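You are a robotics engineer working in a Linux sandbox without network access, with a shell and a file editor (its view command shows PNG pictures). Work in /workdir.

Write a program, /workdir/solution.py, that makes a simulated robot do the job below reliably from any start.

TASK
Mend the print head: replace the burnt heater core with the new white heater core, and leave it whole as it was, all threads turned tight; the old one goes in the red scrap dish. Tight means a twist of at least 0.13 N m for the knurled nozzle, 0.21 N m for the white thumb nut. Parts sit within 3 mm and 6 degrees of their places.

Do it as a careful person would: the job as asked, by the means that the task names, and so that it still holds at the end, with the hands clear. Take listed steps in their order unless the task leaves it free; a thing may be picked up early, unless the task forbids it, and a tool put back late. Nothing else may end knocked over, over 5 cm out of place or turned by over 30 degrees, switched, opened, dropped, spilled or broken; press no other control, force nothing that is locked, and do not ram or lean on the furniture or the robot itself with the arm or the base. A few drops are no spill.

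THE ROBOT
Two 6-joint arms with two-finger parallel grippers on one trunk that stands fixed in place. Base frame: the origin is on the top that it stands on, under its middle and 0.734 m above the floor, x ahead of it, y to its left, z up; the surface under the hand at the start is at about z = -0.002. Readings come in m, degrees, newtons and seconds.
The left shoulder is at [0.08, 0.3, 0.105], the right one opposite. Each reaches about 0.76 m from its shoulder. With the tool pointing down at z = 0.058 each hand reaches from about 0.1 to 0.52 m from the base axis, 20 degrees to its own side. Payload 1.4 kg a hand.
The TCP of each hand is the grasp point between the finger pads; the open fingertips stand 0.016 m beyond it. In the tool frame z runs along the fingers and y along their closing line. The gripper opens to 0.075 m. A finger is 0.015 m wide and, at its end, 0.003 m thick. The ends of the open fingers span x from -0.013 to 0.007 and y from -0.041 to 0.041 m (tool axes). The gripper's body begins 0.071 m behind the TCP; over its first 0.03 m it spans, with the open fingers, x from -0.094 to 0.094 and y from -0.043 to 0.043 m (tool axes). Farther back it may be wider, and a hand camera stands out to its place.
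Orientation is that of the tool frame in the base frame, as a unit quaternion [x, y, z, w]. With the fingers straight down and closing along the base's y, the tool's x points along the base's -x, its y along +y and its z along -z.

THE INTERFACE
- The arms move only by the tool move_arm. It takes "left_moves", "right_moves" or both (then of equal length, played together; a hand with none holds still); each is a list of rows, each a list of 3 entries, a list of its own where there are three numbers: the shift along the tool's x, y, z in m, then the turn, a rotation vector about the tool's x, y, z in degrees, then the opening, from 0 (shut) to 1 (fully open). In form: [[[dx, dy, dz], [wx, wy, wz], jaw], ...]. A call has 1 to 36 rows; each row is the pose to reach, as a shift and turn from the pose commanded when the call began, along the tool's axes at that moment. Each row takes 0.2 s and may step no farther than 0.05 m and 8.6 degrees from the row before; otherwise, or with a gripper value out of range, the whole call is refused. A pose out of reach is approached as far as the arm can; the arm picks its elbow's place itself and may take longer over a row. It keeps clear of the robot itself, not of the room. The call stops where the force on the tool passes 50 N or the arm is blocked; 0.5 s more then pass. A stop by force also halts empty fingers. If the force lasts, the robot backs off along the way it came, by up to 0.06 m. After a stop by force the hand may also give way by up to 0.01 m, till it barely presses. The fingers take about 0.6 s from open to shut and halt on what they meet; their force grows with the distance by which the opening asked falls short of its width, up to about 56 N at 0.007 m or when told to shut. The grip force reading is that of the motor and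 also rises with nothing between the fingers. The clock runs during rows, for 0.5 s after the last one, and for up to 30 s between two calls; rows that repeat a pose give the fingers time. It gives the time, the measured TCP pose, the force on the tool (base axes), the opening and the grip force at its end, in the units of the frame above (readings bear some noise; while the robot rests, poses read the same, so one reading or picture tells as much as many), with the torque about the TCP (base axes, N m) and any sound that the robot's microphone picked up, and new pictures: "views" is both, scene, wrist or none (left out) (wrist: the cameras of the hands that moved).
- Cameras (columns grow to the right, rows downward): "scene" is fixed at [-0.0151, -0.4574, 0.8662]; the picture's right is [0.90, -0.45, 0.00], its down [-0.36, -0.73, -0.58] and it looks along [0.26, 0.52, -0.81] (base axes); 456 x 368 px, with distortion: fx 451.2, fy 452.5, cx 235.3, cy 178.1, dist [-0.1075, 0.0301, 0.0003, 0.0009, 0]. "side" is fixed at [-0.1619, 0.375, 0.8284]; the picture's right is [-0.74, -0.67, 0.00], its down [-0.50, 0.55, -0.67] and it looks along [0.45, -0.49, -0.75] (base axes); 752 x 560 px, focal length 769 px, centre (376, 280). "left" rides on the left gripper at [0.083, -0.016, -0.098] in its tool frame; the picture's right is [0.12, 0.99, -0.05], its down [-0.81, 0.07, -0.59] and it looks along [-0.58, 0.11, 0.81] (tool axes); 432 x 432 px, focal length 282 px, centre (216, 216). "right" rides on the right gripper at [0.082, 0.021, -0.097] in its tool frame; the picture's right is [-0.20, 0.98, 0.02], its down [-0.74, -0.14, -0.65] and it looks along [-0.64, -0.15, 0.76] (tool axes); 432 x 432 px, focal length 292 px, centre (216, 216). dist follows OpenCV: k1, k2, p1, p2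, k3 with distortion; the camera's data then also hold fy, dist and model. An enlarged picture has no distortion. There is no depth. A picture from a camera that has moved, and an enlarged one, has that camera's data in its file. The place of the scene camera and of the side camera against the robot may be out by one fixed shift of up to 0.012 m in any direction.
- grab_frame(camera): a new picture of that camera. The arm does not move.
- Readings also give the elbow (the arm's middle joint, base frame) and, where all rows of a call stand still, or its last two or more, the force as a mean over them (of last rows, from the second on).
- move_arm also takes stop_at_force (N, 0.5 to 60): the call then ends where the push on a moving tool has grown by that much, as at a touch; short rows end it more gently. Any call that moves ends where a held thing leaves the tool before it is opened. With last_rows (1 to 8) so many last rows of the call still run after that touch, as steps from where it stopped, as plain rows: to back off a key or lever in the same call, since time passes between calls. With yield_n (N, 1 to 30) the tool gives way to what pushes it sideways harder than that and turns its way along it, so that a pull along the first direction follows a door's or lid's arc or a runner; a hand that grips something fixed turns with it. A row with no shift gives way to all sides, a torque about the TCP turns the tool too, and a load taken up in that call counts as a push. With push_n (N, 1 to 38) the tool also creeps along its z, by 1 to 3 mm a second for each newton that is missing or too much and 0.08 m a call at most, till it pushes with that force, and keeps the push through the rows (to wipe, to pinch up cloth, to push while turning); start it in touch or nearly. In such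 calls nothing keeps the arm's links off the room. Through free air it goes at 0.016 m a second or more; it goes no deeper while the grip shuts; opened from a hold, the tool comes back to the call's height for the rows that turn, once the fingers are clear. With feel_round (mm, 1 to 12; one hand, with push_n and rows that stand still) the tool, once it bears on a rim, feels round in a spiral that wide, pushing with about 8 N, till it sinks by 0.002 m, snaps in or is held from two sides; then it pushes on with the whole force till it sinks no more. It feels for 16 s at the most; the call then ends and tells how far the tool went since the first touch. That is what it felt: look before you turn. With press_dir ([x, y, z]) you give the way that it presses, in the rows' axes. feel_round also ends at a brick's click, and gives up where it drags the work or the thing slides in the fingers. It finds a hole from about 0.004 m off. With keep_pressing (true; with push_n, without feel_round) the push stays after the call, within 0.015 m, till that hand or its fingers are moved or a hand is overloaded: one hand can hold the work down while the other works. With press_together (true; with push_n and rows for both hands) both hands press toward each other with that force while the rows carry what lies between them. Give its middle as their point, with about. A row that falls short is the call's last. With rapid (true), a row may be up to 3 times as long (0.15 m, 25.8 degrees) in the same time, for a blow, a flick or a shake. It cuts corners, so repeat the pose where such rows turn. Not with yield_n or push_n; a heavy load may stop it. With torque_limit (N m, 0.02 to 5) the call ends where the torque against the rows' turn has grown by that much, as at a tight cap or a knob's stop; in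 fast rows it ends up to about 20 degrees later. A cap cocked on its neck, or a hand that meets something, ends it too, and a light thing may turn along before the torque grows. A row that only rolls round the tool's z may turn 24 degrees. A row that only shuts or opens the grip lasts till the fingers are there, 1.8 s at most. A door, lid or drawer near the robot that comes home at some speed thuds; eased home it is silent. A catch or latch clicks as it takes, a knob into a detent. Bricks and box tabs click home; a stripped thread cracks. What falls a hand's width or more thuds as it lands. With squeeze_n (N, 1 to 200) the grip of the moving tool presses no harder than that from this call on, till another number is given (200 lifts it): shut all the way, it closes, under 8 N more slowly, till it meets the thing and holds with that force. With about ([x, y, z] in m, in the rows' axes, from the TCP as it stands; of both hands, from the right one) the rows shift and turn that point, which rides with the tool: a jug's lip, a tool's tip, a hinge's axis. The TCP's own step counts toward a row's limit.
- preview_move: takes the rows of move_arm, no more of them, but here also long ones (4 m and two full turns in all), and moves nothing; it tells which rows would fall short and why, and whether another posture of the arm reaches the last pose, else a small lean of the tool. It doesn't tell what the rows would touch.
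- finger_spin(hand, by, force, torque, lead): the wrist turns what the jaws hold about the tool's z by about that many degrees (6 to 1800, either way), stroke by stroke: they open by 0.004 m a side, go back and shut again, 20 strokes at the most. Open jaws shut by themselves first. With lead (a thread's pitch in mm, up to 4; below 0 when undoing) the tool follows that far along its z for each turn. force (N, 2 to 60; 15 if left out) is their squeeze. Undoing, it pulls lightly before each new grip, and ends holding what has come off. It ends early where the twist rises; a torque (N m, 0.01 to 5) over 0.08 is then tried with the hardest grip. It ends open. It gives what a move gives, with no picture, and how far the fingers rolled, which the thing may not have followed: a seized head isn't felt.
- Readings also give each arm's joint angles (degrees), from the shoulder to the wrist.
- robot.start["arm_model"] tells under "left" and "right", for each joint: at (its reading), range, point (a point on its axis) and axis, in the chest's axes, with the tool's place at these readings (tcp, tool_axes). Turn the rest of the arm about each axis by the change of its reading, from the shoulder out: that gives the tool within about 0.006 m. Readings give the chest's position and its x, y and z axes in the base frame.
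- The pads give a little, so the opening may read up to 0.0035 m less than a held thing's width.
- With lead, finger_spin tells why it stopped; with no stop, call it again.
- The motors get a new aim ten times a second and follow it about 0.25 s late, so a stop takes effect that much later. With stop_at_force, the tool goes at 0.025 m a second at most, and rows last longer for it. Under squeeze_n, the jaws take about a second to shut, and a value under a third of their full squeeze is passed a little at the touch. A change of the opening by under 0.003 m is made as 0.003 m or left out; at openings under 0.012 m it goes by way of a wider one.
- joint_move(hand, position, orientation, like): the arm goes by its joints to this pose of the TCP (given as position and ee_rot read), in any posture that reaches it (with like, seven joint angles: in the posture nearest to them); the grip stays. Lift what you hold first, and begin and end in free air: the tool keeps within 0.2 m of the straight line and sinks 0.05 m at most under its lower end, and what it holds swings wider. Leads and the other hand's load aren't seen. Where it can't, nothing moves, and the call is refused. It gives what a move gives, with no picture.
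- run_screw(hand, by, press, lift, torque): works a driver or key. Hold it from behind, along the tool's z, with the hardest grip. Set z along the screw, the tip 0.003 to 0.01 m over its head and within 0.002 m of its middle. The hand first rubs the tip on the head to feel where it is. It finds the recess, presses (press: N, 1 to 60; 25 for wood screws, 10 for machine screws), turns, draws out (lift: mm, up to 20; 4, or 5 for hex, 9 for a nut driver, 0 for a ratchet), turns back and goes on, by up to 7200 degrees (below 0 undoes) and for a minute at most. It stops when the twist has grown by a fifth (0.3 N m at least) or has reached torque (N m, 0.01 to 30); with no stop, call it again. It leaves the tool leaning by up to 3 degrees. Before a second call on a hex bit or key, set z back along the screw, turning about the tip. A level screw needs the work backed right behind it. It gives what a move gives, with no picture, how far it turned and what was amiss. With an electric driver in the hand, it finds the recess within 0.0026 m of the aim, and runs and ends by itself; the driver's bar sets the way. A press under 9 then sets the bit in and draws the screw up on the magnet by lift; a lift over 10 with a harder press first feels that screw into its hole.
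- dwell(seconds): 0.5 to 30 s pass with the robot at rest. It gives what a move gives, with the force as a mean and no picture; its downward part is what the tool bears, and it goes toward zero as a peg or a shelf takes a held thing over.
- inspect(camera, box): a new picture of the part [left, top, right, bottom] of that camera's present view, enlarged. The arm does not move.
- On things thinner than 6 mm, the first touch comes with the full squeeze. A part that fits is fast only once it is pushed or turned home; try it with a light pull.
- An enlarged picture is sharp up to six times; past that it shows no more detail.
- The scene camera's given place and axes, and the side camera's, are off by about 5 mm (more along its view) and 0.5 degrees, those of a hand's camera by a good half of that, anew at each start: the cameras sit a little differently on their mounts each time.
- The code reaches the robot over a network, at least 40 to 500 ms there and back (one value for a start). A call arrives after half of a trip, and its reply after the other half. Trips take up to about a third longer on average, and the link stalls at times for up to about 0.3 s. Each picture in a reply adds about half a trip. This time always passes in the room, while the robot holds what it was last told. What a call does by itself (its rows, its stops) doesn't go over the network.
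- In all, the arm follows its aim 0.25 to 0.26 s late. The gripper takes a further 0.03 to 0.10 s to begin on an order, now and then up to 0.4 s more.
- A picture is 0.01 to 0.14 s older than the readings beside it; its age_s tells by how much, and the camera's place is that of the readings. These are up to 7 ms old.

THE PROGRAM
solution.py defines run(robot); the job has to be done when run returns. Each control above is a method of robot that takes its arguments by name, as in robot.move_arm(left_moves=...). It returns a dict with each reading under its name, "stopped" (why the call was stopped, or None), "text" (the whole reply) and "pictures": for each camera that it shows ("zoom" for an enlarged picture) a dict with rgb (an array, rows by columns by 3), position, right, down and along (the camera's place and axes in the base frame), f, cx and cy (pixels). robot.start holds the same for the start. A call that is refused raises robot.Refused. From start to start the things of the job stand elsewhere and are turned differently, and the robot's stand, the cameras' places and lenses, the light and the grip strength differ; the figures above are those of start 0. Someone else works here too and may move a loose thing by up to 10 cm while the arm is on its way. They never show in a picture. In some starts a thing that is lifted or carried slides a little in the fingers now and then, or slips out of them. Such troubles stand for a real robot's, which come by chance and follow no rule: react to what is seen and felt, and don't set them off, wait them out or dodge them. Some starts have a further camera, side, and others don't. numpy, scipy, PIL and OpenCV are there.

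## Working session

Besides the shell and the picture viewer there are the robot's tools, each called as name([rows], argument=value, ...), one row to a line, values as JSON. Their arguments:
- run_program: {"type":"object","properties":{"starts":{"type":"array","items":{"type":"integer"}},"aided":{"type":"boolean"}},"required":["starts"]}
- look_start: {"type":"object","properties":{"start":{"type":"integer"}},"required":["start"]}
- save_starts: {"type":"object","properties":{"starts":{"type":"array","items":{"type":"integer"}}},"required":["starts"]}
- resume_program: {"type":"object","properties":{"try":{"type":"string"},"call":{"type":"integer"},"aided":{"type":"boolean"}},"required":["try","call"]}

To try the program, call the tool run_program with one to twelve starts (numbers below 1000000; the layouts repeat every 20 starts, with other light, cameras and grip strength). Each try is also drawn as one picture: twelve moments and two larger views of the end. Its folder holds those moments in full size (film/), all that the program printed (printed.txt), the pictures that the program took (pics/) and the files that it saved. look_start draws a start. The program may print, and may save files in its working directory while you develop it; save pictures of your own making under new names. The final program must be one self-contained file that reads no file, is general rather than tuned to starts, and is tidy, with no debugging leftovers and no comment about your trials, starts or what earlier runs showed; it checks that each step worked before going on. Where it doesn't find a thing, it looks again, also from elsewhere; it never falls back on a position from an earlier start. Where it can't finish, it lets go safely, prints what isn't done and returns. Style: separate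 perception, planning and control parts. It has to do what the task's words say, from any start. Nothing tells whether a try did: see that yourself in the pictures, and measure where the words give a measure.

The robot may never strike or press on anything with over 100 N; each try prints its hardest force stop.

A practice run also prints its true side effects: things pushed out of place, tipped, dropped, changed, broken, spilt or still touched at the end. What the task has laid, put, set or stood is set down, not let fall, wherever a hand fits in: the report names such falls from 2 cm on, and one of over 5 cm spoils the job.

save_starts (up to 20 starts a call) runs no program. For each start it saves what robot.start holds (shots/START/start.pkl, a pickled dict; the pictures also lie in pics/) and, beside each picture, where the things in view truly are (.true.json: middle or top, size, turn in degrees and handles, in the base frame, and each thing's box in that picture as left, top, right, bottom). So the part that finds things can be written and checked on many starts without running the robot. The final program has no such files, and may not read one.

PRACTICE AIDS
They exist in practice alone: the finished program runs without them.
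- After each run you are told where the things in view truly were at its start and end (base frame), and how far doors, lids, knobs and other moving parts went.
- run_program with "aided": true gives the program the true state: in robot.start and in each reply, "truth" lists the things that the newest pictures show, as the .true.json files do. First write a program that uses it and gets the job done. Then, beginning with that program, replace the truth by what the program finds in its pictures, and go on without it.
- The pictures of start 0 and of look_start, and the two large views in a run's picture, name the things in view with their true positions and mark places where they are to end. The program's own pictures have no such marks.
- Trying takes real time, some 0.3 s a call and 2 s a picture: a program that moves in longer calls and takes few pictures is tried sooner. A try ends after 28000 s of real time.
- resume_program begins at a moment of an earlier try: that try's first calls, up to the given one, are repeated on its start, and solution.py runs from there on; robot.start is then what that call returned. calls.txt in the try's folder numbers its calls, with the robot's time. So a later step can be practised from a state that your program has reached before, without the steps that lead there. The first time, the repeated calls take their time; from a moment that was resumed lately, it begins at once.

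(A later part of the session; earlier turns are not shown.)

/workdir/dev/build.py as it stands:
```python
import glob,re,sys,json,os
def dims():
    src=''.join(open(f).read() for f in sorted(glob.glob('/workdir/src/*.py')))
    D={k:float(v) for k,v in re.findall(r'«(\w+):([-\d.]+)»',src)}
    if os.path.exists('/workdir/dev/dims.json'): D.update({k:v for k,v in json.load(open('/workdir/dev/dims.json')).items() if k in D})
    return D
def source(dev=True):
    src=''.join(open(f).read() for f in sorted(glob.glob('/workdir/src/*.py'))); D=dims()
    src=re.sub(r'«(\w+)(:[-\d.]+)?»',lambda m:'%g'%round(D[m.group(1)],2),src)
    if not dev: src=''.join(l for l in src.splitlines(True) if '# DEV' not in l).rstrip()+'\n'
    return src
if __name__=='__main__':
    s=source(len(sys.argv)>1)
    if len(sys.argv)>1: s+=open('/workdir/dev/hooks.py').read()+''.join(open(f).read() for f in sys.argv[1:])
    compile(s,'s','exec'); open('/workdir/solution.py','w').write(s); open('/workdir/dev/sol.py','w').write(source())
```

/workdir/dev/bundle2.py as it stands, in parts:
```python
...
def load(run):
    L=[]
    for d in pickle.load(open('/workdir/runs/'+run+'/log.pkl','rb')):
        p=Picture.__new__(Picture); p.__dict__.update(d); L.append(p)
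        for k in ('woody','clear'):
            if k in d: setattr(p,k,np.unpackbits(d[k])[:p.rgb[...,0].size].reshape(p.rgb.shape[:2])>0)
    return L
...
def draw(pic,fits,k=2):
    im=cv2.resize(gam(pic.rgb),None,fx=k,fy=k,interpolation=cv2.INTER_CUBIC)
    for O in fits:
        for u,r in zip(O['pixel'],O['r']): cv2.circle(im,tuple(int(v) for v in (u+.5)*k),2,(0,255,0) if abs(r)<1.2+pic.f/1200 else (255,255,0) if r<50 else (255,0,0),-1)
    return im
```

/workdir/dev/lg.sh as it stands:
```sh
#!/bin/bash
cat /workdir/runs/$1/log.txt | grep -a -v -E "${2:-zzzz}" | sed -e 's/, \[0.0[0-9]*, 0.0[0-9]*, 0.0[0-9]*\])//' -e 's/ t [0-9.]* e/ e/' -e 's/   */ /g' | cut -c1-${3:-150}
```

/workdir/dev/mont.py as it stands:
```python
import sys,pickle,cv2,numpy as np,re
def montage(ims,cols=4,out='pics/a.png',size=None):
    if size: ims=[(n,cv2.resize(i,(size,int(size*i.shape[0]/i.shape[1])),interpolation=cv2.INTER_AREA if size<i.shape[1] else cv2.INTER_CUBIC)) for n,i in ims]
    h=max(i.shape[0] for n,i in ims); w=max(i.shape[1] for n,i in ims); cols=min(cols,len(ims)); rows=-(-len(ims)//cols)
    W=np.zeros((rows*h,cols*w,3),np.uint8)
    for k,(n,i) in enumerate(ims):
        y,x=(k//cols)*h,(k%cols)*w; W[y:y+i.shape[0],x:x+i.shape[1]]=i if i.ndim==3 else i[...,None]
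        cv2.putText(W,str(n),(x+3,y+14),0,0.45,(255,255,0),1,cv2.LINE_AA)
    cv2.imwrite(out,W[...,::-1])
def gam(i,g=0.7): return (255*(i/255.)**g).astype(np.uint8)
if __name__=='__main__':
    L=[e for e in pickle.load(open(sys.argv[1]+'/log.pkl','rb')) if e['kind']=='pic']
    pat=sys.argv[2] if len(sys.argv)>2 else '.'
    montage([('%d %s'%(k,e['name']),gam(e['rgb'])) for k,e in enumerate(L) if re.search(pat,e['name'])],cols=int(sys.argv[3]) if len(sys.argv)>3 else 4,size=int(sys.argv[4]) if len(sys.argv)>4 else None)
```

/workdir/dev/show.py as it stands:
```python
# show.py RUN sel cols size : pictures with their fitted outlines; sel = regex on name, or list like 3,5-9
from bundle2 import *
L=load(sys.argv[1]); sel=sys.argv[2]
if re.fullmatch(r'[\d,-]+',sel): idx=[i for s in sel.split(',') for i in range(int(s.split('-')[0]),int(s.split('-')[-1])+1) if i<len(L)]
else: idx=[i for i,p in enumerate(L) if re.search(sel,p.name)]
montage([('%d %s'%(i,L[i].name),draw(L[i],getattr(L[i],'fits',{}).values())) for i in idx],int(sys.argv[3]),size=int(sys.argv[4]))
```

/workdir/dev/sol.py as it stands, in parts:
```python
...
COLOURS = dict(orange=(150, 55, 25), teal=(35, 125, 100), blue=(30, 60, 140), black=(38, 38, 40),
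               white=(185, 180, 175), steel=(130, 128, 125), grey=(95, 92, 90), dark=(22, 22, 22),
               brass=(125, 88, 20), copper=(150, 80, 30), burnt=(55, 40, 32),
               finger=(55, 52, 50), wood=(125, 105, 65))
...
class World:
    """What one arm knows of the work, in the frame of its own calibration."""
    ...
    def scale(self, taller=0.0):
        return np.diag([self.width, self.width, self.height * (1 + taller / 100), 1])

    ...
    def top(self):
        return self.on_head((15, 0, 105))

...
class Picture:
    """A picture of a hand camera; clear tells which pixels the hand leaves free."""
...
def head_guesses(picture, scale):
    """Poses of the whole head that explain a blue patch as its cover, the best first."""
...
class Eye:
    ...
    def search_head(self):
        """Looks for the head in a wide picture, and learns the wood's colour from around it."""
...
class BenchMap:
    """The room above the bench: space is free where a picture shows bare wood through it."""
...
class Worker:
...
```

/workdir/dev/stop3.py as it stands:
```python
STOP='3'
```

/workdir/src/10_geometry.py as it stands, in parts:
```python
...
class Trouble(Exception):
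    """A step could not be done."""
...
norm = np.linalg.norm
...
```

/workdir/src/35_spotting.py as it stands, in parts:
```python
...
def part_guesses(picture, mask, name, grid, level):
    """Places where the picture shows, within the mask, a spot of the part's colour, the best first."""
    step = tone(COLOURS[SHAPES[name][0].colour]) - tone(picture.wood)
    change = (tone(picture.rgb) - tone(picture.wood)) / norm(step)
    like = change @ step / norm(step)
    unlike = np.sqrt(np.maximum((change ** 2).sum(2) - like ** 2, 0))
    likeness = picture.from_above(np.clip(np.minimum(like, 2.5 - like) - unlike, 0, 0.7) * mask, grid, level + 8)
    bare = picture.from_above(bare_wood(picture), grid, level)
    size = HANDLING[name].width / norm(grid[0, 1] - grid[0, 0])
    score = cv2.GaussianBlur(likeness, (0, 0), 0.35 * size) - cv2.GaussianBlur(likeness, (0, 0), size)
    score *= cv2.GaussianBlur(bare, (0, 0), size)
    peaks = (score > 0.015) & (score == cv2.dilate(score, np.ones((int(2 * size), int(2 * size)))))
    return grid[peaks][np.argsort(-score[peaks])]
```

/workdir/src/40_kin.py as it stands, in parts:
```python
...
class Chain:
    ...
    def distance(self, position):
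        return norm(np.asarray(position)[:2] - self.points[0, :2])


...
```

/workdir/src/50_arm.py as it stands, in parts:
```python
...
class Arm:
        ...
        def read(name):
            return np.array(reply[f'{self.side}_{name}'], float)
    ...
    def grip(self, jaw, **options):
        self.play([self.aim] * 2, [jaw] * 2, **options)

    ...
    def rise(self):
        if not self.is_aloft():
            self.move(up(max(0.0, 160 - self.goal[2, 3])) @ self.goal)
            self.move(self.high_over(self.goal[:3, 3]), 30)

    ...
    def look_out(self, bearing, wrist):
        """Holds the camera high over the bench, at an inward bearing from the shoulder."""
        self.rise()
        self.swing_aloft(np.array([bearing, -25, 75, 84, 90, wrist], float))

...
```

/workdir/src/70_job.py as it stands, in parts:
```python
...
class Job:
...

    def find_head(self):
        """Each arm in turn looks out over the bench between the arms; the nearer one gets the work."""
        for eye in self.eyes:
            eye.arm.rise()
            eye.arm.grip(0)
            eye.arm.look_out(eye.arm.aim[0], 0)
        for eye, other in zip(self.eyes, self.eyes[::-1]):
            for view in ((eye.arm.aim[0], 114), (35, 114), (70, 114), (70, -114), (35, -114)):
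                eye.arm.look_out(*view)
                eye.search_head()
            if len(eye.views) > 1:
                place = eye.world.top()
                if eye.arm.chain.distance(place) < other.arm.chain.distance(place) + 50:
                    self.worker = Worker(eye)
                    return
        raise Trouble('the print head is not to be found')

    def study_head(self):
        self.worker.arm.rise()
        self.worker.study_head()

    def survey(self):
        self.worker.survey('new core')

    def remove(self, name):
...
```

```bash
cd /workdir && dev/lg.sh 021_start1 zzz 420; dev/lg.sh 021_start13 zzz 260 | head -30
```

```text
[0 p-1] STEP find the print head
[0 p-1] CHECKPOINT 0 call 0 t []
[14 p2] head 0.94 [ 1.46 -0.42 -1.24 -0.34 -2.07 0.31 -3.38]
[14 p2] cal [-0. -0.04 -0.08 -0.02 -0.98 0.97] [-0. 0.03 0.15 0.6 0.3 -0. ] 94.96 95.58 [202.47 -60.11 -0.2 ]
[17 p4] head 0.99 [-1.74 0.18 1.94 0.54 0.38 0.33 -0.12]
[17 p4] cal [ 0. -0.55 0.22 0.32 0.36 2.57] [-0. 0.03 0.16 0.64 0.3 -0. ] 94.66 95.16 [204.25 -63.61 1.05]
[21 p6] head 0.97 [-0.94 0.97 -2.08 1.03 0.37 -1.77 0.13]
[21 p6] cal [-0.01 0.64 -0.73 0.37 1.45 3.45] [0. 0.03 0.13 0.64 0.41 0. ] 95.96 96.59 [213.27 -63.11 -5.29]
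[24 p8] head 0.97 [-1.51 3.46 -7.97 0.1 -0.17 -3.1 0.45]
[24 p8] cal [-0.01 0.66 -0.96 0.59 1.27 3.43] [-0. 0.03 0.13 0.67 0.43 0. ] 96.35 97.43 [212.05 -63.2 -7.33]
[24 p8] STEP study the print head
[24 p8] CHECKPOINT 1 call 24 t 39.90
[29 p9] mount [-2.77 -2.76 5.35 -0.11 0.02 0.07] 0.89
[30 p10] mount [-0.28 0.1 0.57 -0.01 0. 0. ] 0.98
[31 p11] head 0.93 [ 0.86 5.63 -5.84 -0.1 -1.67 0.74 0.35]
[31 p11] cal [ 0. -0.35 -0.52 2.06 -0.17 2.38] [ 0. 0.03 0.12 0.24 0.36 -0. ] 94.11 95.49 [200.53 -64.42 -2.73]
[33 p12] head 0.88 [-0.06 -0.11 0.76 0.29 0.23 0.04 -0.04]
[33 p12] cal [-0. -0.35 -0.64 2.04 -0.01 2.51] [0. 0.04 0.15 0.27 0.31 0. ] 93.99 95.33 [201.02 -65.08 -2.32]
[35 p13] head 0.96 [0.75 0.42 0.24 0.36 0.34 0.14 0. ]
[35 p13] cal [-0.01 -0.23 -0.86 1.91 0.12 2.62] [ 0. 0.03 0.2 0.3 0.13 -0. ] 94.31 95.65 [201.79 -65. -3.76]
[37 p14] head 0.90 [-0.21 0.09 -0.21 -0.27 -0.13 -0.12 0.05]
[37 p14] cal [-0.01 -0.19 -0.91 1.92 0.04 2.55] [ 0. 0.02 0.21 0.3 0.05 -0. ] 94.36 95.76 [201.55 -64.64 -3.8 ]
[39 p15] head 0.97 [-0.93 0. -0.47 -0.45 0.08 0.08 -0.1 ]
[39 p15] cal [-0.01 -0.06 -1.05 2.01 -0.01 2.58] [-0. 0.01 0.19 0.27 -0.01 -0. ] 94.53 95.83 [201.58 -63.77 -3.65]
[41 p16] head 0.99 [-0.01 -0.32 -0.52 -0.3 0.38 -0.04 0.05]
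[41 p16] cal [-0.09 -0.31 -0.64 1.94 -0.02 2.57] [ 0. 0.04 0.13 0.28 -0.01 -0. ] 94.46 95.80 [201.91 -63.93 -3.49]
[41 p16] misses [[-0.8, -0.9, -0.2, 0.0, 1.0, -0.3], [0.0, -1.3, 0.2, 0.4, 1.5, -0.2], [0.6, 0.7, 0.0, 1.2, 1.4, -0.4], [1.4, 0.7, 0.0, 0.4, 0.5, -0.2], [-0.2, 0.4, -1.1, 0.2, -1.0, 0.0], [-0.3, -0.1, 1.0, 1.7, 0.2, 0.0], [0.7, 0.4, 1.0, 2.9, 1.5, 0.7], [0.3, 0.2, 0.0, -0.1, -0.7, -0.6], [-1.1, -0.0, -0.5, -1.6, 0.1, 0.4], [0.0, -0.4, -0.7, -1.2, 1.8, -0.2]]
[41 p16] STEP find the dish and the new core
[41 p16] CHECKPOINT 2 call 41 t 83.30
[47 p17] guess [ 407.5 -345. ]
[48 p18] fit new core 0.25 0.13 [-0.4 -0.99 -0.04 -0. 0. -0. ]
[48 p18] guess [ 410. -287.5]
[49 p19] fit new core 0.33 -0.11 [-0.33 -1.03 0.02 -0. 0. 0. ]
[49 p19] guess [ 420. -195.]
[50 p20] fit new core 0.14 0.20 [ 0.08 -0.31 -0. 0. 0. 0. ]
[52 p21] guess [447.5 42.5]
[53 p22] fit new core 0.21 0.05 [-0.97 0.78 -0.11 -0. -0. -0. ]
[53 p22] guess [465. 142.5]
[54 p23] fit new core 0.16 0.15 [ 1.03 0.7 0.25 -0. 0. 0. ]
[54 p23] guess [435. -37.5]
[55 p24] fit new core 0.26 0.20 [-0.75 -0.63 -0.11 0. -0. 0. ]
[57 p25] guess [447.5 42.5]
[58 p26] fit new core 0.22 0.07 [ 0.28 -0.03 0.03 0. 0. 0. ]
[58 p26] guess [297.5 15. ]
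[59 p27] fit new core 0.92 0.80 [-0.45 -0.09 -0.46 -0. -0. 0. ]
[64 p29] dishes [[165.0, -194.0], [164.0, -196.0]] wood [137. 110. 83.]
[64 p29] STEP take off the nut
[64 p29] CHECKPOINT 3 call 64 t 117.10
[64 p29] real s 98.79 cpu 9.04
[0 p-1] STEP find the print head
[0 p-1] CHECKPOINT 0 call 0 t []
[14 p2] head 0.96 [ 9.16 4.58 -15.53 -2.62 1. -5.14 -2.81]
[14 p2] cal [ 0. -1.15 -1.11 -1.17 -0.83 0.9 ] [ 0. 0.03 0.12 0.46 0.3 -0. ] 97.03 98.24 [469.65 71.89 0.2 ]
[15 p2] REPLY move_arm stopped in row 5 (right hand): the arm was blocked; the commanded pose is now the measured one ['the right forearm leant on something, up to 32 N', 'stopped in row 5 (right hand): the arm was blocked; the commanded pose is now the measur
[15 p2] TROUBLE aim=s.aim.copy(), q=s.q.copy(), F=s.force, T=s.torque, o=s.opening, t=s.reply['time'], pose=s.pose(), goal=s.goal))
 ~~~~~^^^^^^^^^^^^
 File "solution.py", line 1119, in play
 raise Trouble(f"a move was cut short ({reply['stopped'] or 'out of reach'})")
<run_path>.Trouble: a move was cut short (stopped in row 5 (right hand): the arm was blocked; the commanded pose is now the measured one)

[17 p2] REPLY move_arm None ['the right forearm leant on something, up to 20 N']
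[18 p2] REPLY move_arm None ['the right forearm leant on something, up to 25 N']
[21 p2] REPLY move_arm None ['the right forearm leant on something, up to 24 N']
[22 p2] REPLY move_arm None ['the right forearm leant on something, up to 33 N']
[24 p4] head 0.95 [-4.03 -2.86 0.88 -0.07 0.61 4.52 0.3 ]
[24 p4] cal [ 0. 0.12 -0.75 -2.82 -0.65 1.34] [-0. 0.03 0.13 0.27 0.3 -0. ] 96.77 98.26 [481.5 77.84 1.7 ]
[25 p4] REPLY move_arm None ['the right forearm leant on something, up to 7 N']
[27 p6] head 0.96 [-2.98 -3.2 0.63 -0.16 0.21 4.21 -0.37]
[27 p6] cal [ 0. -0.11 -0.76 -2.63 -0.63 1.59] [-0. 0.04 0.14 0.25 0.29 -0. ] 96.82 97.96 [480.7 76.5 1.78]
[28 p6] REPLY move_arm stopped in row 3 (right hand): the arm was blocked; the commanded pose is now the measured one ['the right forearm leant on something, up to 18 N', 'stopped in row 3 (right hand): the arm was blocked; the commanded pose is now the measur
[28 p6] TROUBLE aim=s.aim.copy(), q=s.q.copy(), F=s.force, T=s.torque, o=s.opening, t=s.reply['time'], pose=s.pose(), goal=s.goal))
 ~~~~~^^^^^^^^^^^^
 File "solution.py", line 1119, in play
 raise Trouble(f"a move was cut short ({reply['stopped'] or 'out of reach'})")
<run_path>.Trouble: a move was cut short (stopped in row 3 (right hand): the arm was blocked; the commanded pose is now the measured one)

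[30 p6] REPLY move_arm None ['the right forearm leant on something, up to 18 N']
[31 p6] REPLY move_arm None ['the right forearm leant on something, up to 20 N']
[34 p6] REPLY move_arm None ['the right forearm leant on something, up to 23 N']
```

View /workdir/runs/021_start13/film.png

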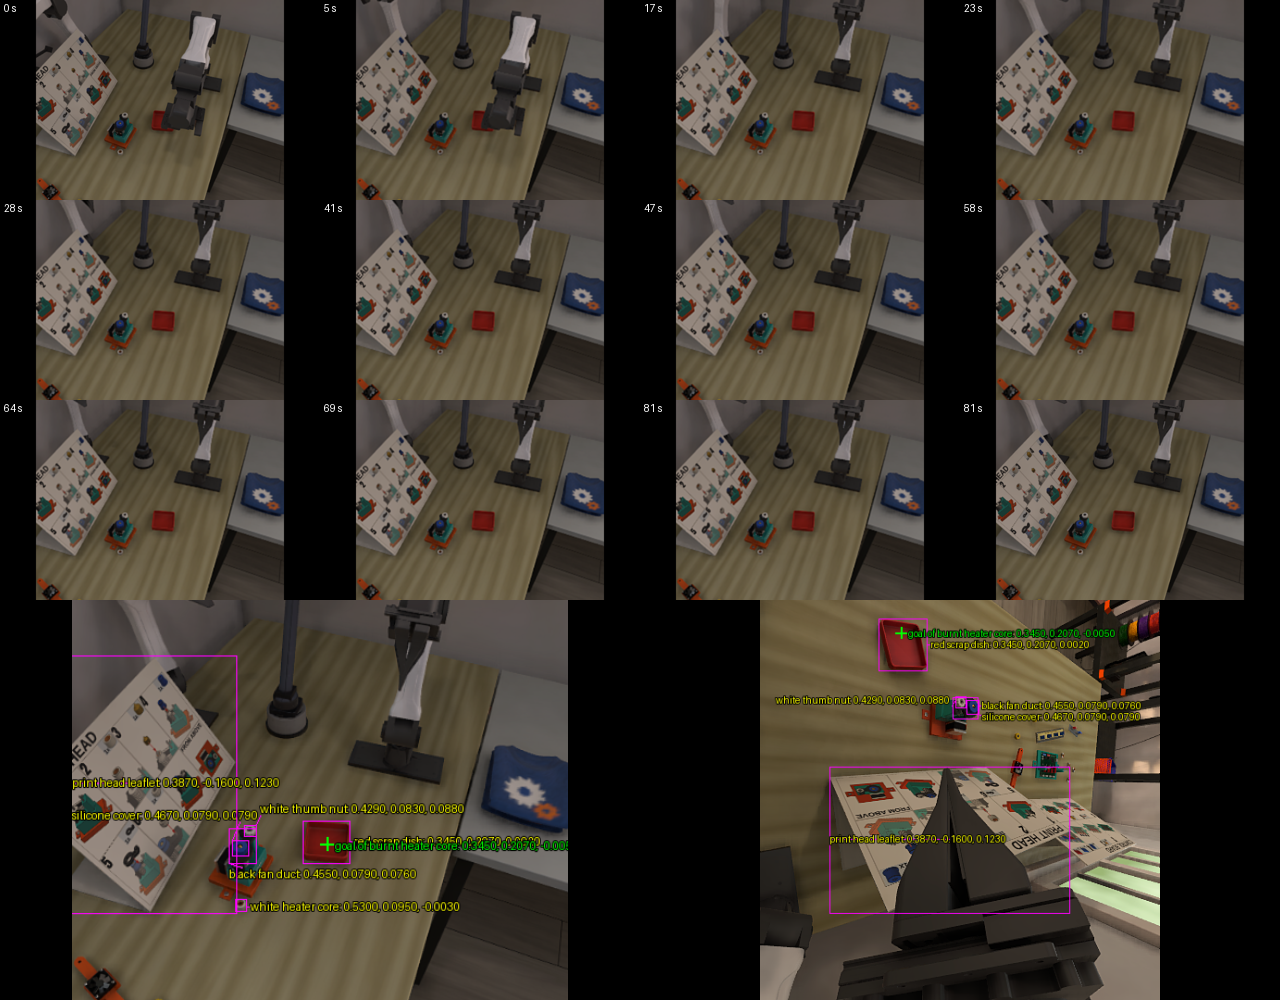

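```bash
cd /workdir && cat > dev/t6.py <<'E'
from bundle2 import *
for n in list(range(22))+[23,33,40]:
    S=pickle.load(open('shots/%d/start.pkl'%n,'rb'))
    c=[t for f in glob.glob('shots/%d/pics/*.true.json'%n) for t in json.load(open(f))['things'] if t['name']=='silicone cover'][0]
    print(n,{k:[int(norm(T[:2,3]-np.array(c['centre'][:2])*1e3)) for T in head_guesses(Picture(d,COLOURS['wood']),np.diag([.96,.96,1,1]))] for k,d in S['pictures'].items()})
E
python3 dev/t6.py
```

```text
0 {'scene': [6], 'right': [], 'left': [], 'side': [3]}
1 {'scene': [2], 'right': [], 'left': [], 'side': [14]}
2 {'scene': [], 'right': [], 'left': [], 'side': [7]}
3 {'scene': [12], 'right': [], 'left': [], 'side': [8]}
4 {'scene': [11], 'right': [], 'left': [], 'side': [6]}
5 {'scene': [11], 'right': [], 'left': [], 'side': [9]}
6 {'scene': [6], 'right': [], 'left': [], 'side': [2]}
7 {'scene': [3], 'right': [], 'left': [], 'side': [7]}
8 {'scene': [13], 'right': [], 'left': [], 'side': [13]}
9 {'scene': [9], 'right': [], 'left': [], 'side': [6]}
10 {'scene': [1], 'right': [], 'left': [5], 'side': [6]}
11 {'scene': [14], 'right': [], 'left': [], 'side': [16]}
12 {'scene': [13], 'right': [], 'left': [], 'side': [5]}
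13 {'scene': [3], 'right': [], 'left': [], 'side': [2]}
14 {'scene': [7], 'right': [], 'left': [], 'side': [17]}
15 {'scene': [23], 'right': [], 'left': [], 'side': [3]}
16 {'scene': [30], 'right': [], 'left': [], 'side': [16]}
17 {'scene': [17], 'right': [], 'left': [], 'side': [17]}
18 {'scene': [5], 'right': [], 'left': [], 'side': [8]}
19 {'scene': [], 'right': [], 'left': [], 'side': []}
20 {'scene': [9], 'right': [], 'left': [], 'side': [7]}
21 {'scene': [10], 'right': [], 'left': [], 'side': [7]}
23 {'scene': [8], 'right': [], 'left': [], 'side': []}
33 {'scene': [12], 'right': [], 'left': [], 'side': [5]}
40 {'scene': [13], 'right': [], 'left': [], 'side': [8]}
```

```bash
cd /workdir && python3 - <<'E'
s=open('src/70_job.py').read()
a=s.index("    def find_head("); b=s.index("    def study_head(")
s=s[:a]+'''    def find_head(self):
        """The arms look out over the bench between them, first the one that the pictures of the start
        suggest; the arm that is nearer to the head gets the work."""
        hints = [guess[:3, 3] for data in self.robot.start['pictures'].values()
                 for guess in head_guesses(Picture(data, COLOURS['wood']), World().scale())]
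        eyes = sorted(self.eyes, key=lambda eye: sum(map(eye.arm.chain.distance, hints)))
        for eye in eyes:
            eye.arm.rise()
            eye.arm.grip(0)
            eye.arm.look_out(eye.arm.chain.home[0], 0)
        for eye, other in zip(eyes, eyes[::-1]):
            for view in ((eye.arm.chain.home[0], 114), (35, 114), (35, -114), (70, -114), (70, 114)):
                eye.arm.look_out(*view)
                eye.search_head()
                if eye.views and other.arm.chain.distance(eye.world.top()) + 50 < eye.arm.chain.distance(eye.world.top()):
                    break
            else:
                if eye.views:
                    self.worker = Worker(eye)
                    return
            eye.arm.look_out(20, 114)
        raise Trouble('the print head is not to be found')

'''+s[b:]
open('src/70_job.py','w').write(s)
s=open('src/50_arm.py').read()
s=s.replace("[bearing, -25, 75, 84, 90, wrist]","[bearing, -10, 63, 84, 90, wrist]").replace('"""Holds the camera high over the bench, at an inward bearing from the shoulder."""','"""Holds the camera high over the bench at an inward bearing, with the elbow over the base."""')
open('src/50_arm.py','w').write(s)
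s=open('src/35_spotting.py').read()
s=s.replace("score *= cv2.GaussianBlur(bare, (0, 0), size)\n","score *= cv2.GaussianBlur(bare, (0, 0), size) ** 2\n").replace("score > 0.015","score > 0.01")
open('src/35_spotting.py','w').write(s)
E
python3 dev/build.py dev/stop3.py; python3 - <<'E'
import pickle
for n in (0,5,10): S=pickle.load(open('/workdir/shots/%d/start.pkl'%n,'rb')); print(S['arm_model']['right']['at'],S['right_joint angles'])
E
```

```text
[0.44, 26.43, 0.0, 73.84, 81.57, 89.62, 0.23] [0.4, 26.4, 0.0, 73.8, 81.6, 89.6, 0.2]
[11.9, 26.02, 0.0, 73.86, 81.98, 89.74, 12.03] [11.9, 26.0, 0.0, 73.9, 82.0, 89.7, 12.0]
[10.03, -9.77, 0.0, 74.16, 87.17, 87.71, 10.65] [10.0, -9.8, 0.0, 74.2, 87.2, 87.7, 10.7]
```

run_program(starts=[13,19,10,2,5,12], aided=true)

```text
start 13: the program ran to its end; ended at 231 s after 247 calls; force stops 0; side effects: none; picture: runs/022_start13/film.png
truly, at the start (base frame, m): white heater core middle [0.53, 0.095, -0.003], turned 100.0 degrees; black fan duct middle [0.455, 0.079, 0.076], turned 174.0 degrees; knurled nozzle middle [0.467, 0.079, 0.086], turned -101.0 degrees; silicone cover middle [0.467, 0.079, 0.079], turned 174.0 degrees; white thumb nut middle [0.429, 0.083, 0.088], turned -9.0 degrees; red scrap dish top [0.345, 0.207, -0.005], turned -169.0 degrees; print head leaflet middle [0.387, -0.16, 0.123], turned -179.0 degrees; red scrap dish middle [0.345, 0.207, 0.002], turned -169.0 degrees; silica bead jar middle [0.687, 0.128, 0.052], turned 180.0 degrees; fan bracket middle [0.745, -0.067, -0.001], turned -111.0 degrees; yellow thumb nut middle [0.744, 0.041, -0.003], turned -159.0 degrees
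truly, at the end (base frame, m): white heater core middle [0.53, 0.095, -0.003], turned 100.0 degrees; black fan duct middle [0.455, 0.079, 0.076], turned 174.0 degrees; knurled nozzle middle [0.467, 0.079, 0.086], turned -101.0 degrees; silicone cover middle [0.467, 0.079, 0.079], turned 174.0 degrees; white thumb nut middle [0.429, 0.083, 0.088], turned -9.0 degrees; red scrap dish top [0.345, 0.207, -0.005], turned -169.0 degrees; print head leaflet middle [0.387, -0.16, 0.123], turned -179.0 degrees; red scrap dish middle [0.345, 0.207, 0.002], turned -169.0 degrees
Stopped: the new core is not to be found.  Not done: find the dish and the new core; take off the nut; take off the duct; take off the cover; take off the nozzle; put the old core in the dish; fit the new core; fit the nozzle; fit the cover; fit the duct; fit the nut.

start 19: the program ran to its end; ended at 111 s after 77 calls; force stops 0; side effects: none; picture: runs/022_start19/film.png
truly, at the start (base frame, m): white heater core middle [0.497, 0.375, 0.006], turned -111.0 degrees; black fan duct middle [0.363, 0.161, 0.099], turned -149.0 degrees; silicone cover middle [0.374, 0.168, 0.103], turned -149.0 degrees; white thumb nut middle [0.338, 0.147, 0.114], turned -162.0 degrees; red scrap dish top [0.318, 0.278, 0.003], turned -112.0 degrees; red scrap dish middle [0.318, 0.278, 0.01], turned -112.0 degrees; yellow thumb nut middle [0.551, 0.384, 0.006], turned -158.0 degrees; yellow thumb nut middle [0.595, 0.406, 0.006], turned 173.0 degrees; fan bracket middle [0.617, 0.19, 0.009], turned -50.0 degrees; print head leaflet middle [0.388, -0.038, 0.133], turned -158.0 degrees; blue heat sink middle [0.705, 0.404, 0.014], turned -115.0 degrees; blue heat sink middle [0.727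, 0.452, 0.014], turned -115.0 degrees; heat sink strip middle [0.736, 0.477, 0.003], turned -115.0 degrees; blue heat sink middle [0.749, 0.5, 0.014], turned -115.0 degrees
truly, at the end (base frame, m): white heater core middle [0.497, 0.375, 0.006], turned -111.0 degrees; black fan duct middle [0.363, 0.161, 0.099], turned -149.0 degrees; silicone cover middle [0.374, 0.168, 0.103], turned -149.0 degrees; white thumb nut middle [0.338, 0.147, 0.114], turned -162.0 degrees; red scrap dish top [0.318, 0.278, 0.003], turned -112.0 degrees; print head leaflet middle [0.388, -0.038, 0.133], turned -158.0 degrees; red scrap dish middle [0.318, 0.278, 0.01], turned -112.0 degrees; yellow thumb nut middle [0.551, 0.384, 0.006], turned -158.0 degrees; yellow thumb nut middle [0.595, 0.406, 0.006], turned 173.0 degrees

start 10: the program ran to its end; ended at 93 s after 55 calls; force stops 0; side effects: none; picture: runs/022_start10/film.png
truly, at the start (base frame, m): white heater core middle [0.282, 0.557, 0.002], turned 128.0 degrees; black fan duct middle [0.394, 0.352, 0.077], turned -145.0 degrees; knurled nozzle middle [0.403, 0.359, 0.086], turned 6.0 degrees; silicone cover middle [0.403, 0.359, 0.079], turned -145.0 degrees; white thumb nut middle [0.373, 0.338, 0.089], turned 103.0 degrees; red scrap dish top [0.229, 0.334, 0.0], turned -56.0 degrees; print head leaflet middle [0.428, 0.111, 0.116], turned -141.0 degrees; red scrap dish middle [0.229, 0.334, 0.007], turned -56.0 degrees; alcohol spray bottle middle [0.47, 0.533, 0.106], turned 168.0 degrees; fan bracket middle [0.653, 0.398, 0.005], turned -7.0 degrees; yellow thumb nut middle [0.567, 0.572, 0.002], turned -162.0 degrees; silica bead jar middle [0.569, -0.011, 0.053], turned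 -146.0 degrees; distilled water bottle middle [0.745, 0.212, 0.09], turned 115.0 degrees; yellow thumb nut middle [0.655, 0.541, 0.002], turned -162.0 degrees
truly, at the end (base frame, m): white heater core middle [0.282, 0.557, 0.002], turned 128.0 degrees; black fan duct middle [0.394, 0.352, 0.077], turned -145.0 degrees; knurled nozzle middle [0.403, 0.359, 0.086], turned 6.0 degrees; silicone cover middle [0.403, 0.359, 0.079], turned -145.0 degrees; white thumb nut middle [0.373, 0.338, 0.089], turned 103.0 degrees; red scrap dish top [0.229, 0.334, 0.0], turned -56.0 degrees; alcohol spray bottle middle [0.47, 0.533, 0.106], turned 168.0 degrees; print head leaflet middle [0.428, 0.111, 0.116], turned -141.0 degrees; red scrap dish middle [0.229, 0.334, 0.007], turned -56.0 degrees

start 2: the program ran to its end; ended at 104 s after 65 calls; force stops 0; side effects: none; picture: runs/022_start2/film.png
truly, at the start (base frame, m): white heater core middle [0.153, -0.042, -0.003], turned -171.0 degrees; black fan duct middle [0.257, -0.113, 0.082], turned -89.0 degrees; silicone cover middle [0.256, -0.101, 0.086], turned -89.0 degrees; white thumb nut middle [0.256, -0.139, 0.096], turned -60.0 degrees; red scrap dish top [0.289, 0.023, -0.005], turned 143.0 degrees; fan bracket middle [0.334, 0.232, 0.0], turned 42.0 degrees; control board leaflet middle [0.563, 0.373, 0.134], turned -89.0 degrees; blue heat sink middle [0.243, 0.312, 0.004], turned -63.0 degrees; print head leaflet middle [0.553, -0.155, 0.134], turned -82.0 degrees; blue heat sink middle [0.221, 0.354, 0.004], turned -63.0 degrees; heat sink strip middle [0.208, 0.375, -0.006], turned -63.0 degrees; blue heat sink middle [0.199, 0.397, 0.004], turned -63.0 degrees;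 yellow thumb nut middle [0.162, 0.233, -0.002], turned -59.0 degrees; yellow thumb nut middle [0.171, 0.168, -0.002], turned -115.0 degrees; stepper driver middle [0.308, 0.552, -0.004], turned -90.0 degrees; red scrap dish middle [0.289, 0.023, 0.002], turned 143.0 degrees
truly, at the end (base frame, m): white heater core middle [0.153, -0.042, -0.003], turned -171.0 degrees; black fan duct middle [0.257, -0.113, 0.082], turned -89.0 degrees; silicone cover middle [0.256, -0.101, 0.086], turned -89.0 degrees; white thumb nut middle [0.256, -0.139, 0.096], turned -60.0 degrees; red scrap dish top [0.289, 0.023, -0.005], turned 143.0 degrees; blue heat sink middle [0.243, 0.312, 0.004], turned -63.0 degrees; fan bracket middle [0.334, 0.232, 0.0], turned 42.0 degrees; control board leaflet middle [0.563, 0.373, 0.134], turned -89.0 degrees; blue heat sink middle [0.221, 0.354, 0.004], turned -63.0 degrees; blue heat sink middle [0.199, 0.397, 0.004], turned -63.0 degrees; heat sink strip middle [0.208, 0.375, -0.006], turned -63.0 degrees; yellow thumb nut middle [0.162, 0.233, -0.002], turned -59.0 degrees; print head leaflet middle [0.553, -0.155, 0.134], turned -82.0 degrees; yellow thumb nut middle [0.171, 0.168, -0.002], turned -115.0 degrees; stepper driver middle [0.219, 0.5, -0.004], turned -136.0 degrees; stepper driver middle [0.308, 0.552, -0.004], turned -90.0 degrees

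start 5: the program ran to its end; ended at 108 s after 64 calls; force stops 0; side effects: none; picture: runs/022_start5/film.png
truly, at the start (base frame, m): white heater core middle [0.249, -0.206, -0.003], turned -131.0 degrees; black fan duct middle [0.24, -0.08, 0.072], turned -97.0 degrees; silicone cover middle [0.241, -0.069, 0.075], turned -97.0 degrees; white thumb nut middle [0.236, -0.105, 0.083], turned -115.0 degrees; red scrap dish top [0.245, 0.083, -0.005], turned -151.0 degrees; print head leaflet middle [0.494, -0.201, 0.113], turned -100.0 degrees; control board leaflet middle [0.575, 0.329, 0.113], turned -97.0 degrees; yellow thumb nut middle [0.255, 0.275, -0.003], turned -136.0 degrees; fan bracket middle [0.389, 0.148, 0.0], turned -45.0 degrees; stepper driver middle [0.443, 0.462, -0.004], turned -56.0 degrees; yellow thumb nut middle [0.269, 0.181, -0.003], turned -97.0 degrees; blue heat sink middle [0.203, 0.322, 0.004], turned -116.0 degrees; heat sink strip middle [0.211, 0.343, -0.005], turned -116.0 degrees; blue heat sink middle [0.183, 0.281, 0.004], turned -116.0 degrees; alcohol spray bottle middle [0.285, -0.468, 0.099], turned 125.0 degrees; red scrap dish middle [0.245, 0.083, 0.001], turned -151.0 degrees
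truly, at the end (base frame, m): white heater core middle [0.249, -0.206, -0.003], turned -131.0 degrees; black fan duct middle [0.24, -0.08, 0.072], turned -97.0 degrees; silicone cover middle [0.241, -0.069, 0.075], turned -97.0 degrees; white thumb nut middle [0.236, -0.105, 0.083], turned -115.0 degrees; red scrap dish top [0.245, 0.083, -0.005], turned -151.0 degrees; yellow thumb nut middle [0.255, 0.275, -0.003], turned -136.0 degrees; blue heat sink middle [0.203, 0.322, 0.004], turned -116.0 degrees; print head leaflet middle [0.494, -0.201, 0.113], turned -100.0 degrees; blue heat sink middle [0.183, 0.281, 0.004], turned -116.0 degrees; yellow thumb nut middle [0.269, 0.181, -0.003], turned -97.0 degrees; heat sink strip middle [0.211, 0.343, -0.005], turned -116.0 degrees; control board leaflet middle [0.575, 0.329, 0.113], turned -97.0 degrees; fan bracket middle [0.389, 0.148, 0.0], turned -45.0 degrees; stepper driver middle [0.443, 0.462, -0.004], turned -56.0 degrees; red scrap dish middle [0.245, 0.083, 0.001], turned -151.0 degrees; alcohol spray bottle middle [0.285, -0.468, 0.099], turned 125.0 degrees

start 12: the program ran to its end; ended at 130 s after 92 calls; force stops 0; side effects: none; picture: runs/022_start12/film.png
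truly, at the start (base frame, m): white heater core middle [0.249, 0.092, 0.0], turned 77.0 degrees; black fan duct middle [0.218, -0.095, 0.072], turned -98.0 degrees; silicone cover middle [0.219, -0.084, 0.075], turned -98.0 degrees; white thumb nut middle [0.215, -0.119, 0.083], turned -164.0 degrees; red scrap dish top [0.092, -0.099, -0.002], turned -121.0 degrees; print head leaflet middle [0.473, -0.244, 0.11], turned -90.0 degrees; control board leaflet middle [0.56, 0.301, 0.11], turned -98.0 degrees; stepper driver middle [0.397, 0.42, -0.001], turned -59.0 degrees; fan bracket middle [0.345, 0.155, 0.002], turned -43.0 degrees; blue heat sink middle [0.239, 0.285, 0.006], turned -92.0 degrees; blue heat sink middle [0.241, 0.329, 0.006], turned -92.0 degrees; heat sink strip middle [0.24, 0.352, -0.003], turned -92.0 degrees; yellow thumb nut middle [0.232, 0.143, 0.0], turned -84.0 degrees; red scrap dish middle [0.092, -0.099, 0.004], turned -121.0 degrees
truly, at the end (base frame, m): white heater core middle [0.249, 0.092, 0.0], turned 77.0 degrees; black fan duct middle [0.218, -0.095, 0.072], turned -98.0 degrees; silicone cover middle [0.219, -0.084, 0.075], turned -98.0 degrees; white thumb nut middle [0.215, -0.119, 0.083], turned -164.0 degrees; red scrap dish top [0.092, -0.099, -0.002], turned -121.0 degrees; blue heat sink middle [0.239, 0.285, 0.006], turned -92.0 degrees; blue heat sink middle [0.241, 0.329, 0.006], turned -92.0 degrees; control board leaflet middle [0.56, 0.301, 0.11], turned -98.0 degrees; heat sink strip middle [0.24, 0.352, -0.003], turned -92.0 degrees; yellow thumb nut middle [0.247, 0.216, 0.0], turned -89.0 degrees; print head leaflet middle [0.473, -0.244, 0.11], turned -90.0 degrees; stepper driver middle [0.397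, 0.42, -0.001], turned -59.0 degrees; fan bracket middle [0.345, 0.155, 0.002], turned -43.0 degrees; yellow thumb nut middle [0.232, 0.143, 0.0], turned -84.0 degrees
```

```bash
cd /workdir && for n in 13 19 10 2 5 12; do echo "== $n"; f=runs/022_start$n/log.txt; echo head $(grep -a '\] head' $f | awk '{print $4}'); echo mount $(grep -a '\] mount' $f | awk '{print $NF}'); grep -a '\] cal' $f | tail -1 | sed 's/  */ /g'; echo fit $(grep -a '\] fit' $f | head -16 | awk '{print $2 $6 "/" $7}'); grep -a -E 'dishes|REPLY' $f | head -1 | cut -c1-200; done
cat > dev/t7.py <<'E'
from bundle2 import *
ims=[]
for r in sys.argv[1:]:
    L=[p for p in load(r) if p.name.startswith('survey')][:6]; s=L[0].state; w=World(); w.head,w.width,w.height=s['head'],s['width'],s['height']
    m=BenchMap(L,(60,300 if s['side']=='left' else -300),w); H=(m.rooms<0).sum(0)
    im=cv2.applyColorMap((H*9).astype(np.uint8),cv2.COLORMAP_JET)[::-1,::-1,::-1][:170]; ims.append((r,cv2.resize(im,None,fx=1.5,fy=1.5,interpolation=0)))
montage(ims,3)
E
python3 dev/t7.py 022_start{13,19,10,2,5,12}; cp pics/a.png pics/b.png; python3 dev/show.py 022_start13 17-36 7 220
```

```text
== 13
head 0.95 0.98 0.98 0.89 0.92 0.94 0.97 0.96
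mount 0.71 0.93
[40 p14] cal [-0.09 -0.94 -0.65 1.18 0.01 2.76] [0. 0.02 0.14 0.52 1.28 0. ] 97.50 98.09 [462.91 76.77 -2.86]
fit p16]0.00/0.01 p17]0.07/0.09 p18]0.00/-0.04 p20]0.00/0.01 p21]0.00/0.04 p22]0.00/-0.00 p24]0.22/0.10 p25]0.00/0.83 p26]0.05/0.08 p28]0.00/0.11 p29]0.16/0.18 p30]0.00/0.05 p32]0.17/0.19 p33]0.08/0.11 p34]0.00/0.05 p36]0.25/0.39
[80 p42] dishes [[343.0, 207.0]] wood [101.  84.  54.]
== 19
head 0.96 0.98 0.97 0.99 0.97 0.94 0.94 0.96 0.94 0.94
mount 0.81 0.92
[56 p21] cal [ 0.06 -0.51 -0.44 2.69 1.12 0.79] [-0. 0.02 0.13 0.46 0.8 -0. ] 106.44 116.43 [363.79 170.82 2.09]
fit p23]0.00/0.07 p24]0.89/0.83
[77 p30] dishes [[305.0, 280.0], [305.0, 277.0], [316.0, 277.0]] wood [138.  97.  87.]
== 10
head 0.98 0.96 0.93 0.96 0.94 0.98 0.97
mount 0.89 1.00
[39 p13] cal [ 0.02 -0.58 -0.78 -0.94 -1.09 -3.17] [-0. 0.01 0.16 0.26 0.6 0. ] 91.19 91.76 [406.52 358.21 -0.56]
fit p15]0.73/0.74
[55 p19] dishes [[233.0, 331.0], [231.0, 330.0]] wood [153. 112.  89.]
== 2
head 0.99 0.97 0.99 0.99 0.95 0.93 0.97 0.97 0.95
mount 0.63 0.65
[41 p15] cal [ 0. -0.3 -0.95 -1.07 0.68 -5.22] [-0. 0.01 0.13 0.17 0.55 0. ] 96.21 105.56 [ 262.04 -104.09 -6.35]
fit p17]0.26/0.23 p18]0.21/0.26 p19]0.00/0.17 p21]0.17/0.09 p22]0.20/0.19 p23]0.00/-0.01 p25]1.00/0.79
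[65 p28] dishes [[296.0, 18.0], [295.0, 19.0], [296.0, 20.0], [296.0, 18.0]] wood [118.   86.5  54. ]
== 5
head 0.97 0.94 0.99 0.97 0.89 0.93 0.97 0.98 0.97
mount 0.91 1.00
[41 p15] cal [ 0.02 -0.3 -1.37 0.07 0.42 1.08] [ 0. 0.02 0.08 0.01 -0.27 -0. ] 91.10 92.16 [244.75 -67.89 -2.9 ]
fit p17]0.00/-0.06 p18]0.00/0.04 p19]0.00/0.08 p21]0.00/0.48 p22]0.09/-0.01 p23]0.08/-0.04 p25]0.00/-0.01 p26]0.98/0.82
[64 p28] dishes [[250.0, 83.0], [250.0, 84.0], [250.0, 81.0]] wood [102.  86.  73.]
== 12
head 0.97 0.93 0.99 0.97 0.90 0.95 0.96 0.98 0.96
mount 0.74 0.90
[41 p15] cal [-0.03 -0.22 -1.09 -2.38 2.11 -2.14] [-0. -0. 0.14 0.26 0.5 0. ] 88.42 89.16 [232.88 -89.8 -2.85]
fit p17]0.00/0.01 p18]0.00/-0.03 p19]0.00/0.09 p21]0.99/0.78
[60 p24] dishes [] wood [119.  95.  58.]
```

View /workdir/pics/a.png

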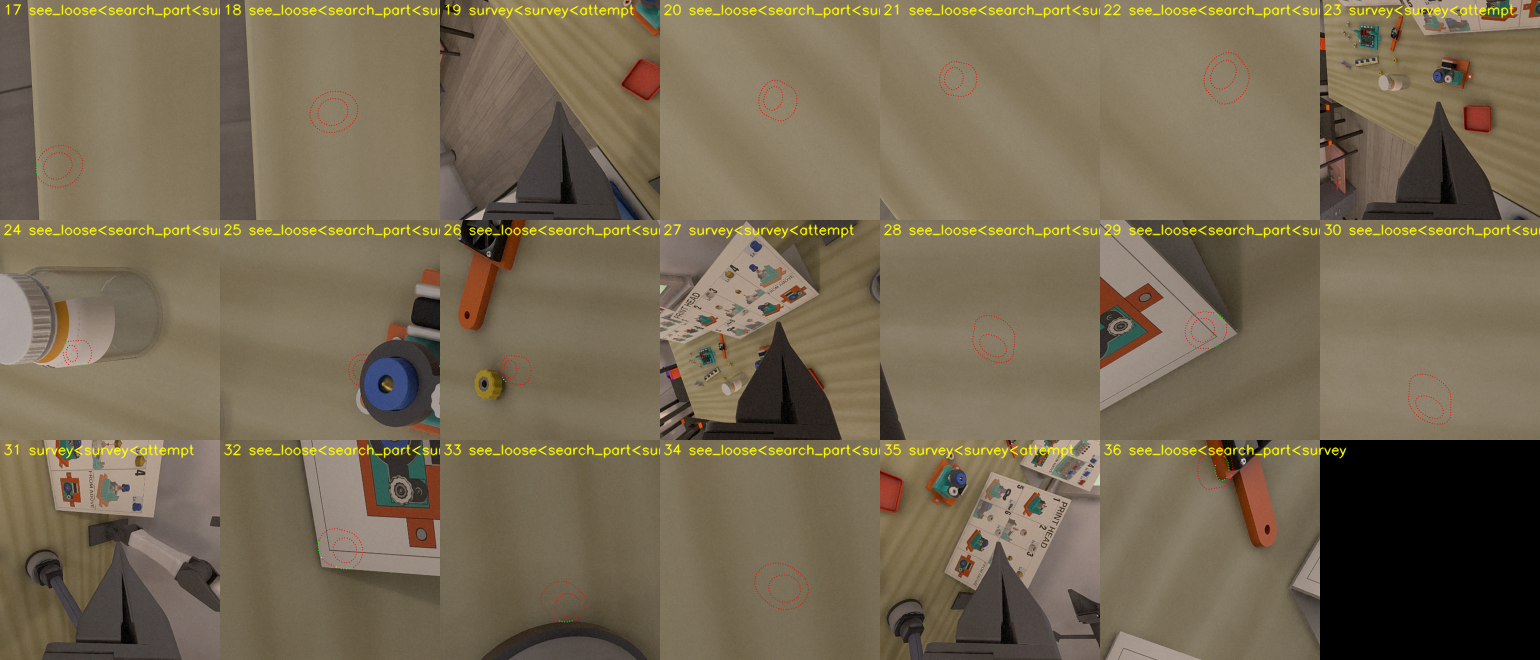

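View /workdir/pics/b.png

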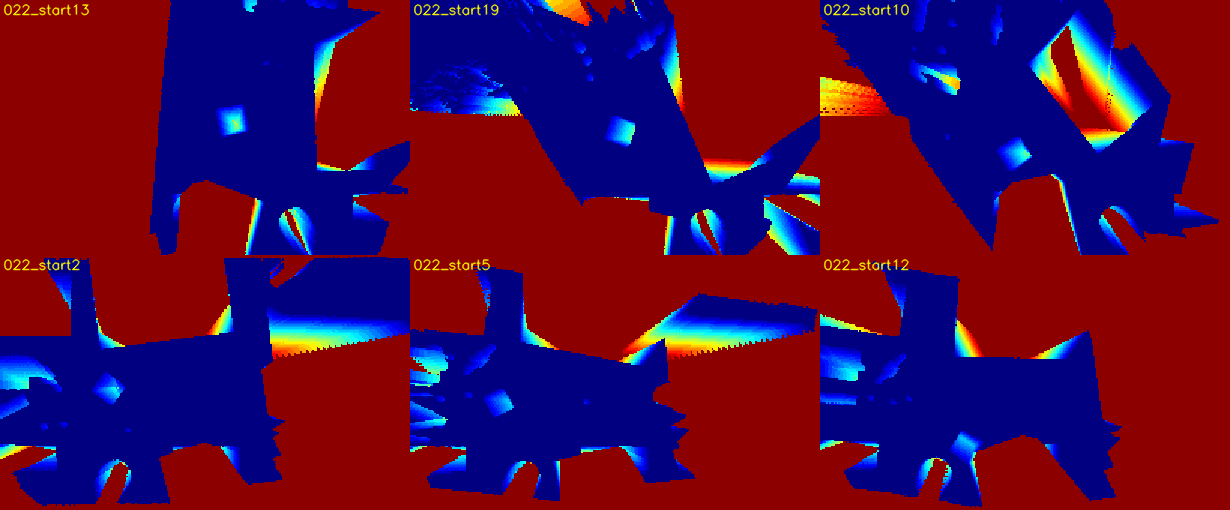

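```bash
cd /workdir && cat > dev/t6.py <<'E'
from bundle2 import *
ims=[]
for r in ('022_start2','022_start12'):
    ims+=[(r,draw(p,p.fits.values())) for p in load(r) if p.name.startswith('calibrate_m')]
montage(ims,4,size=400)
E
python3 dev/t6.py; grep -a mount runs/022_start{2,12}/log.txt
```

```text
runs/022_start2/log.txt:[29 p8] mount [-0.28  3.63 -1.82 -0.04 -0.   -0.03] 0.63
runs/022_start2/log.txt:[30 p9] mount [ 0.07  0.06 -0.36  0.   -0.   -0.01] 0.65
runs/022_start12/log.txt:[29 p8] mount [-4.21  0.76  4.07  0.03 -0.01 -0.06] 0.74
runs/022_start12/log.txt:[30 p9] mount [-0.3  -0.07  0.16  0.   -0.   -0.01] 0.90
```

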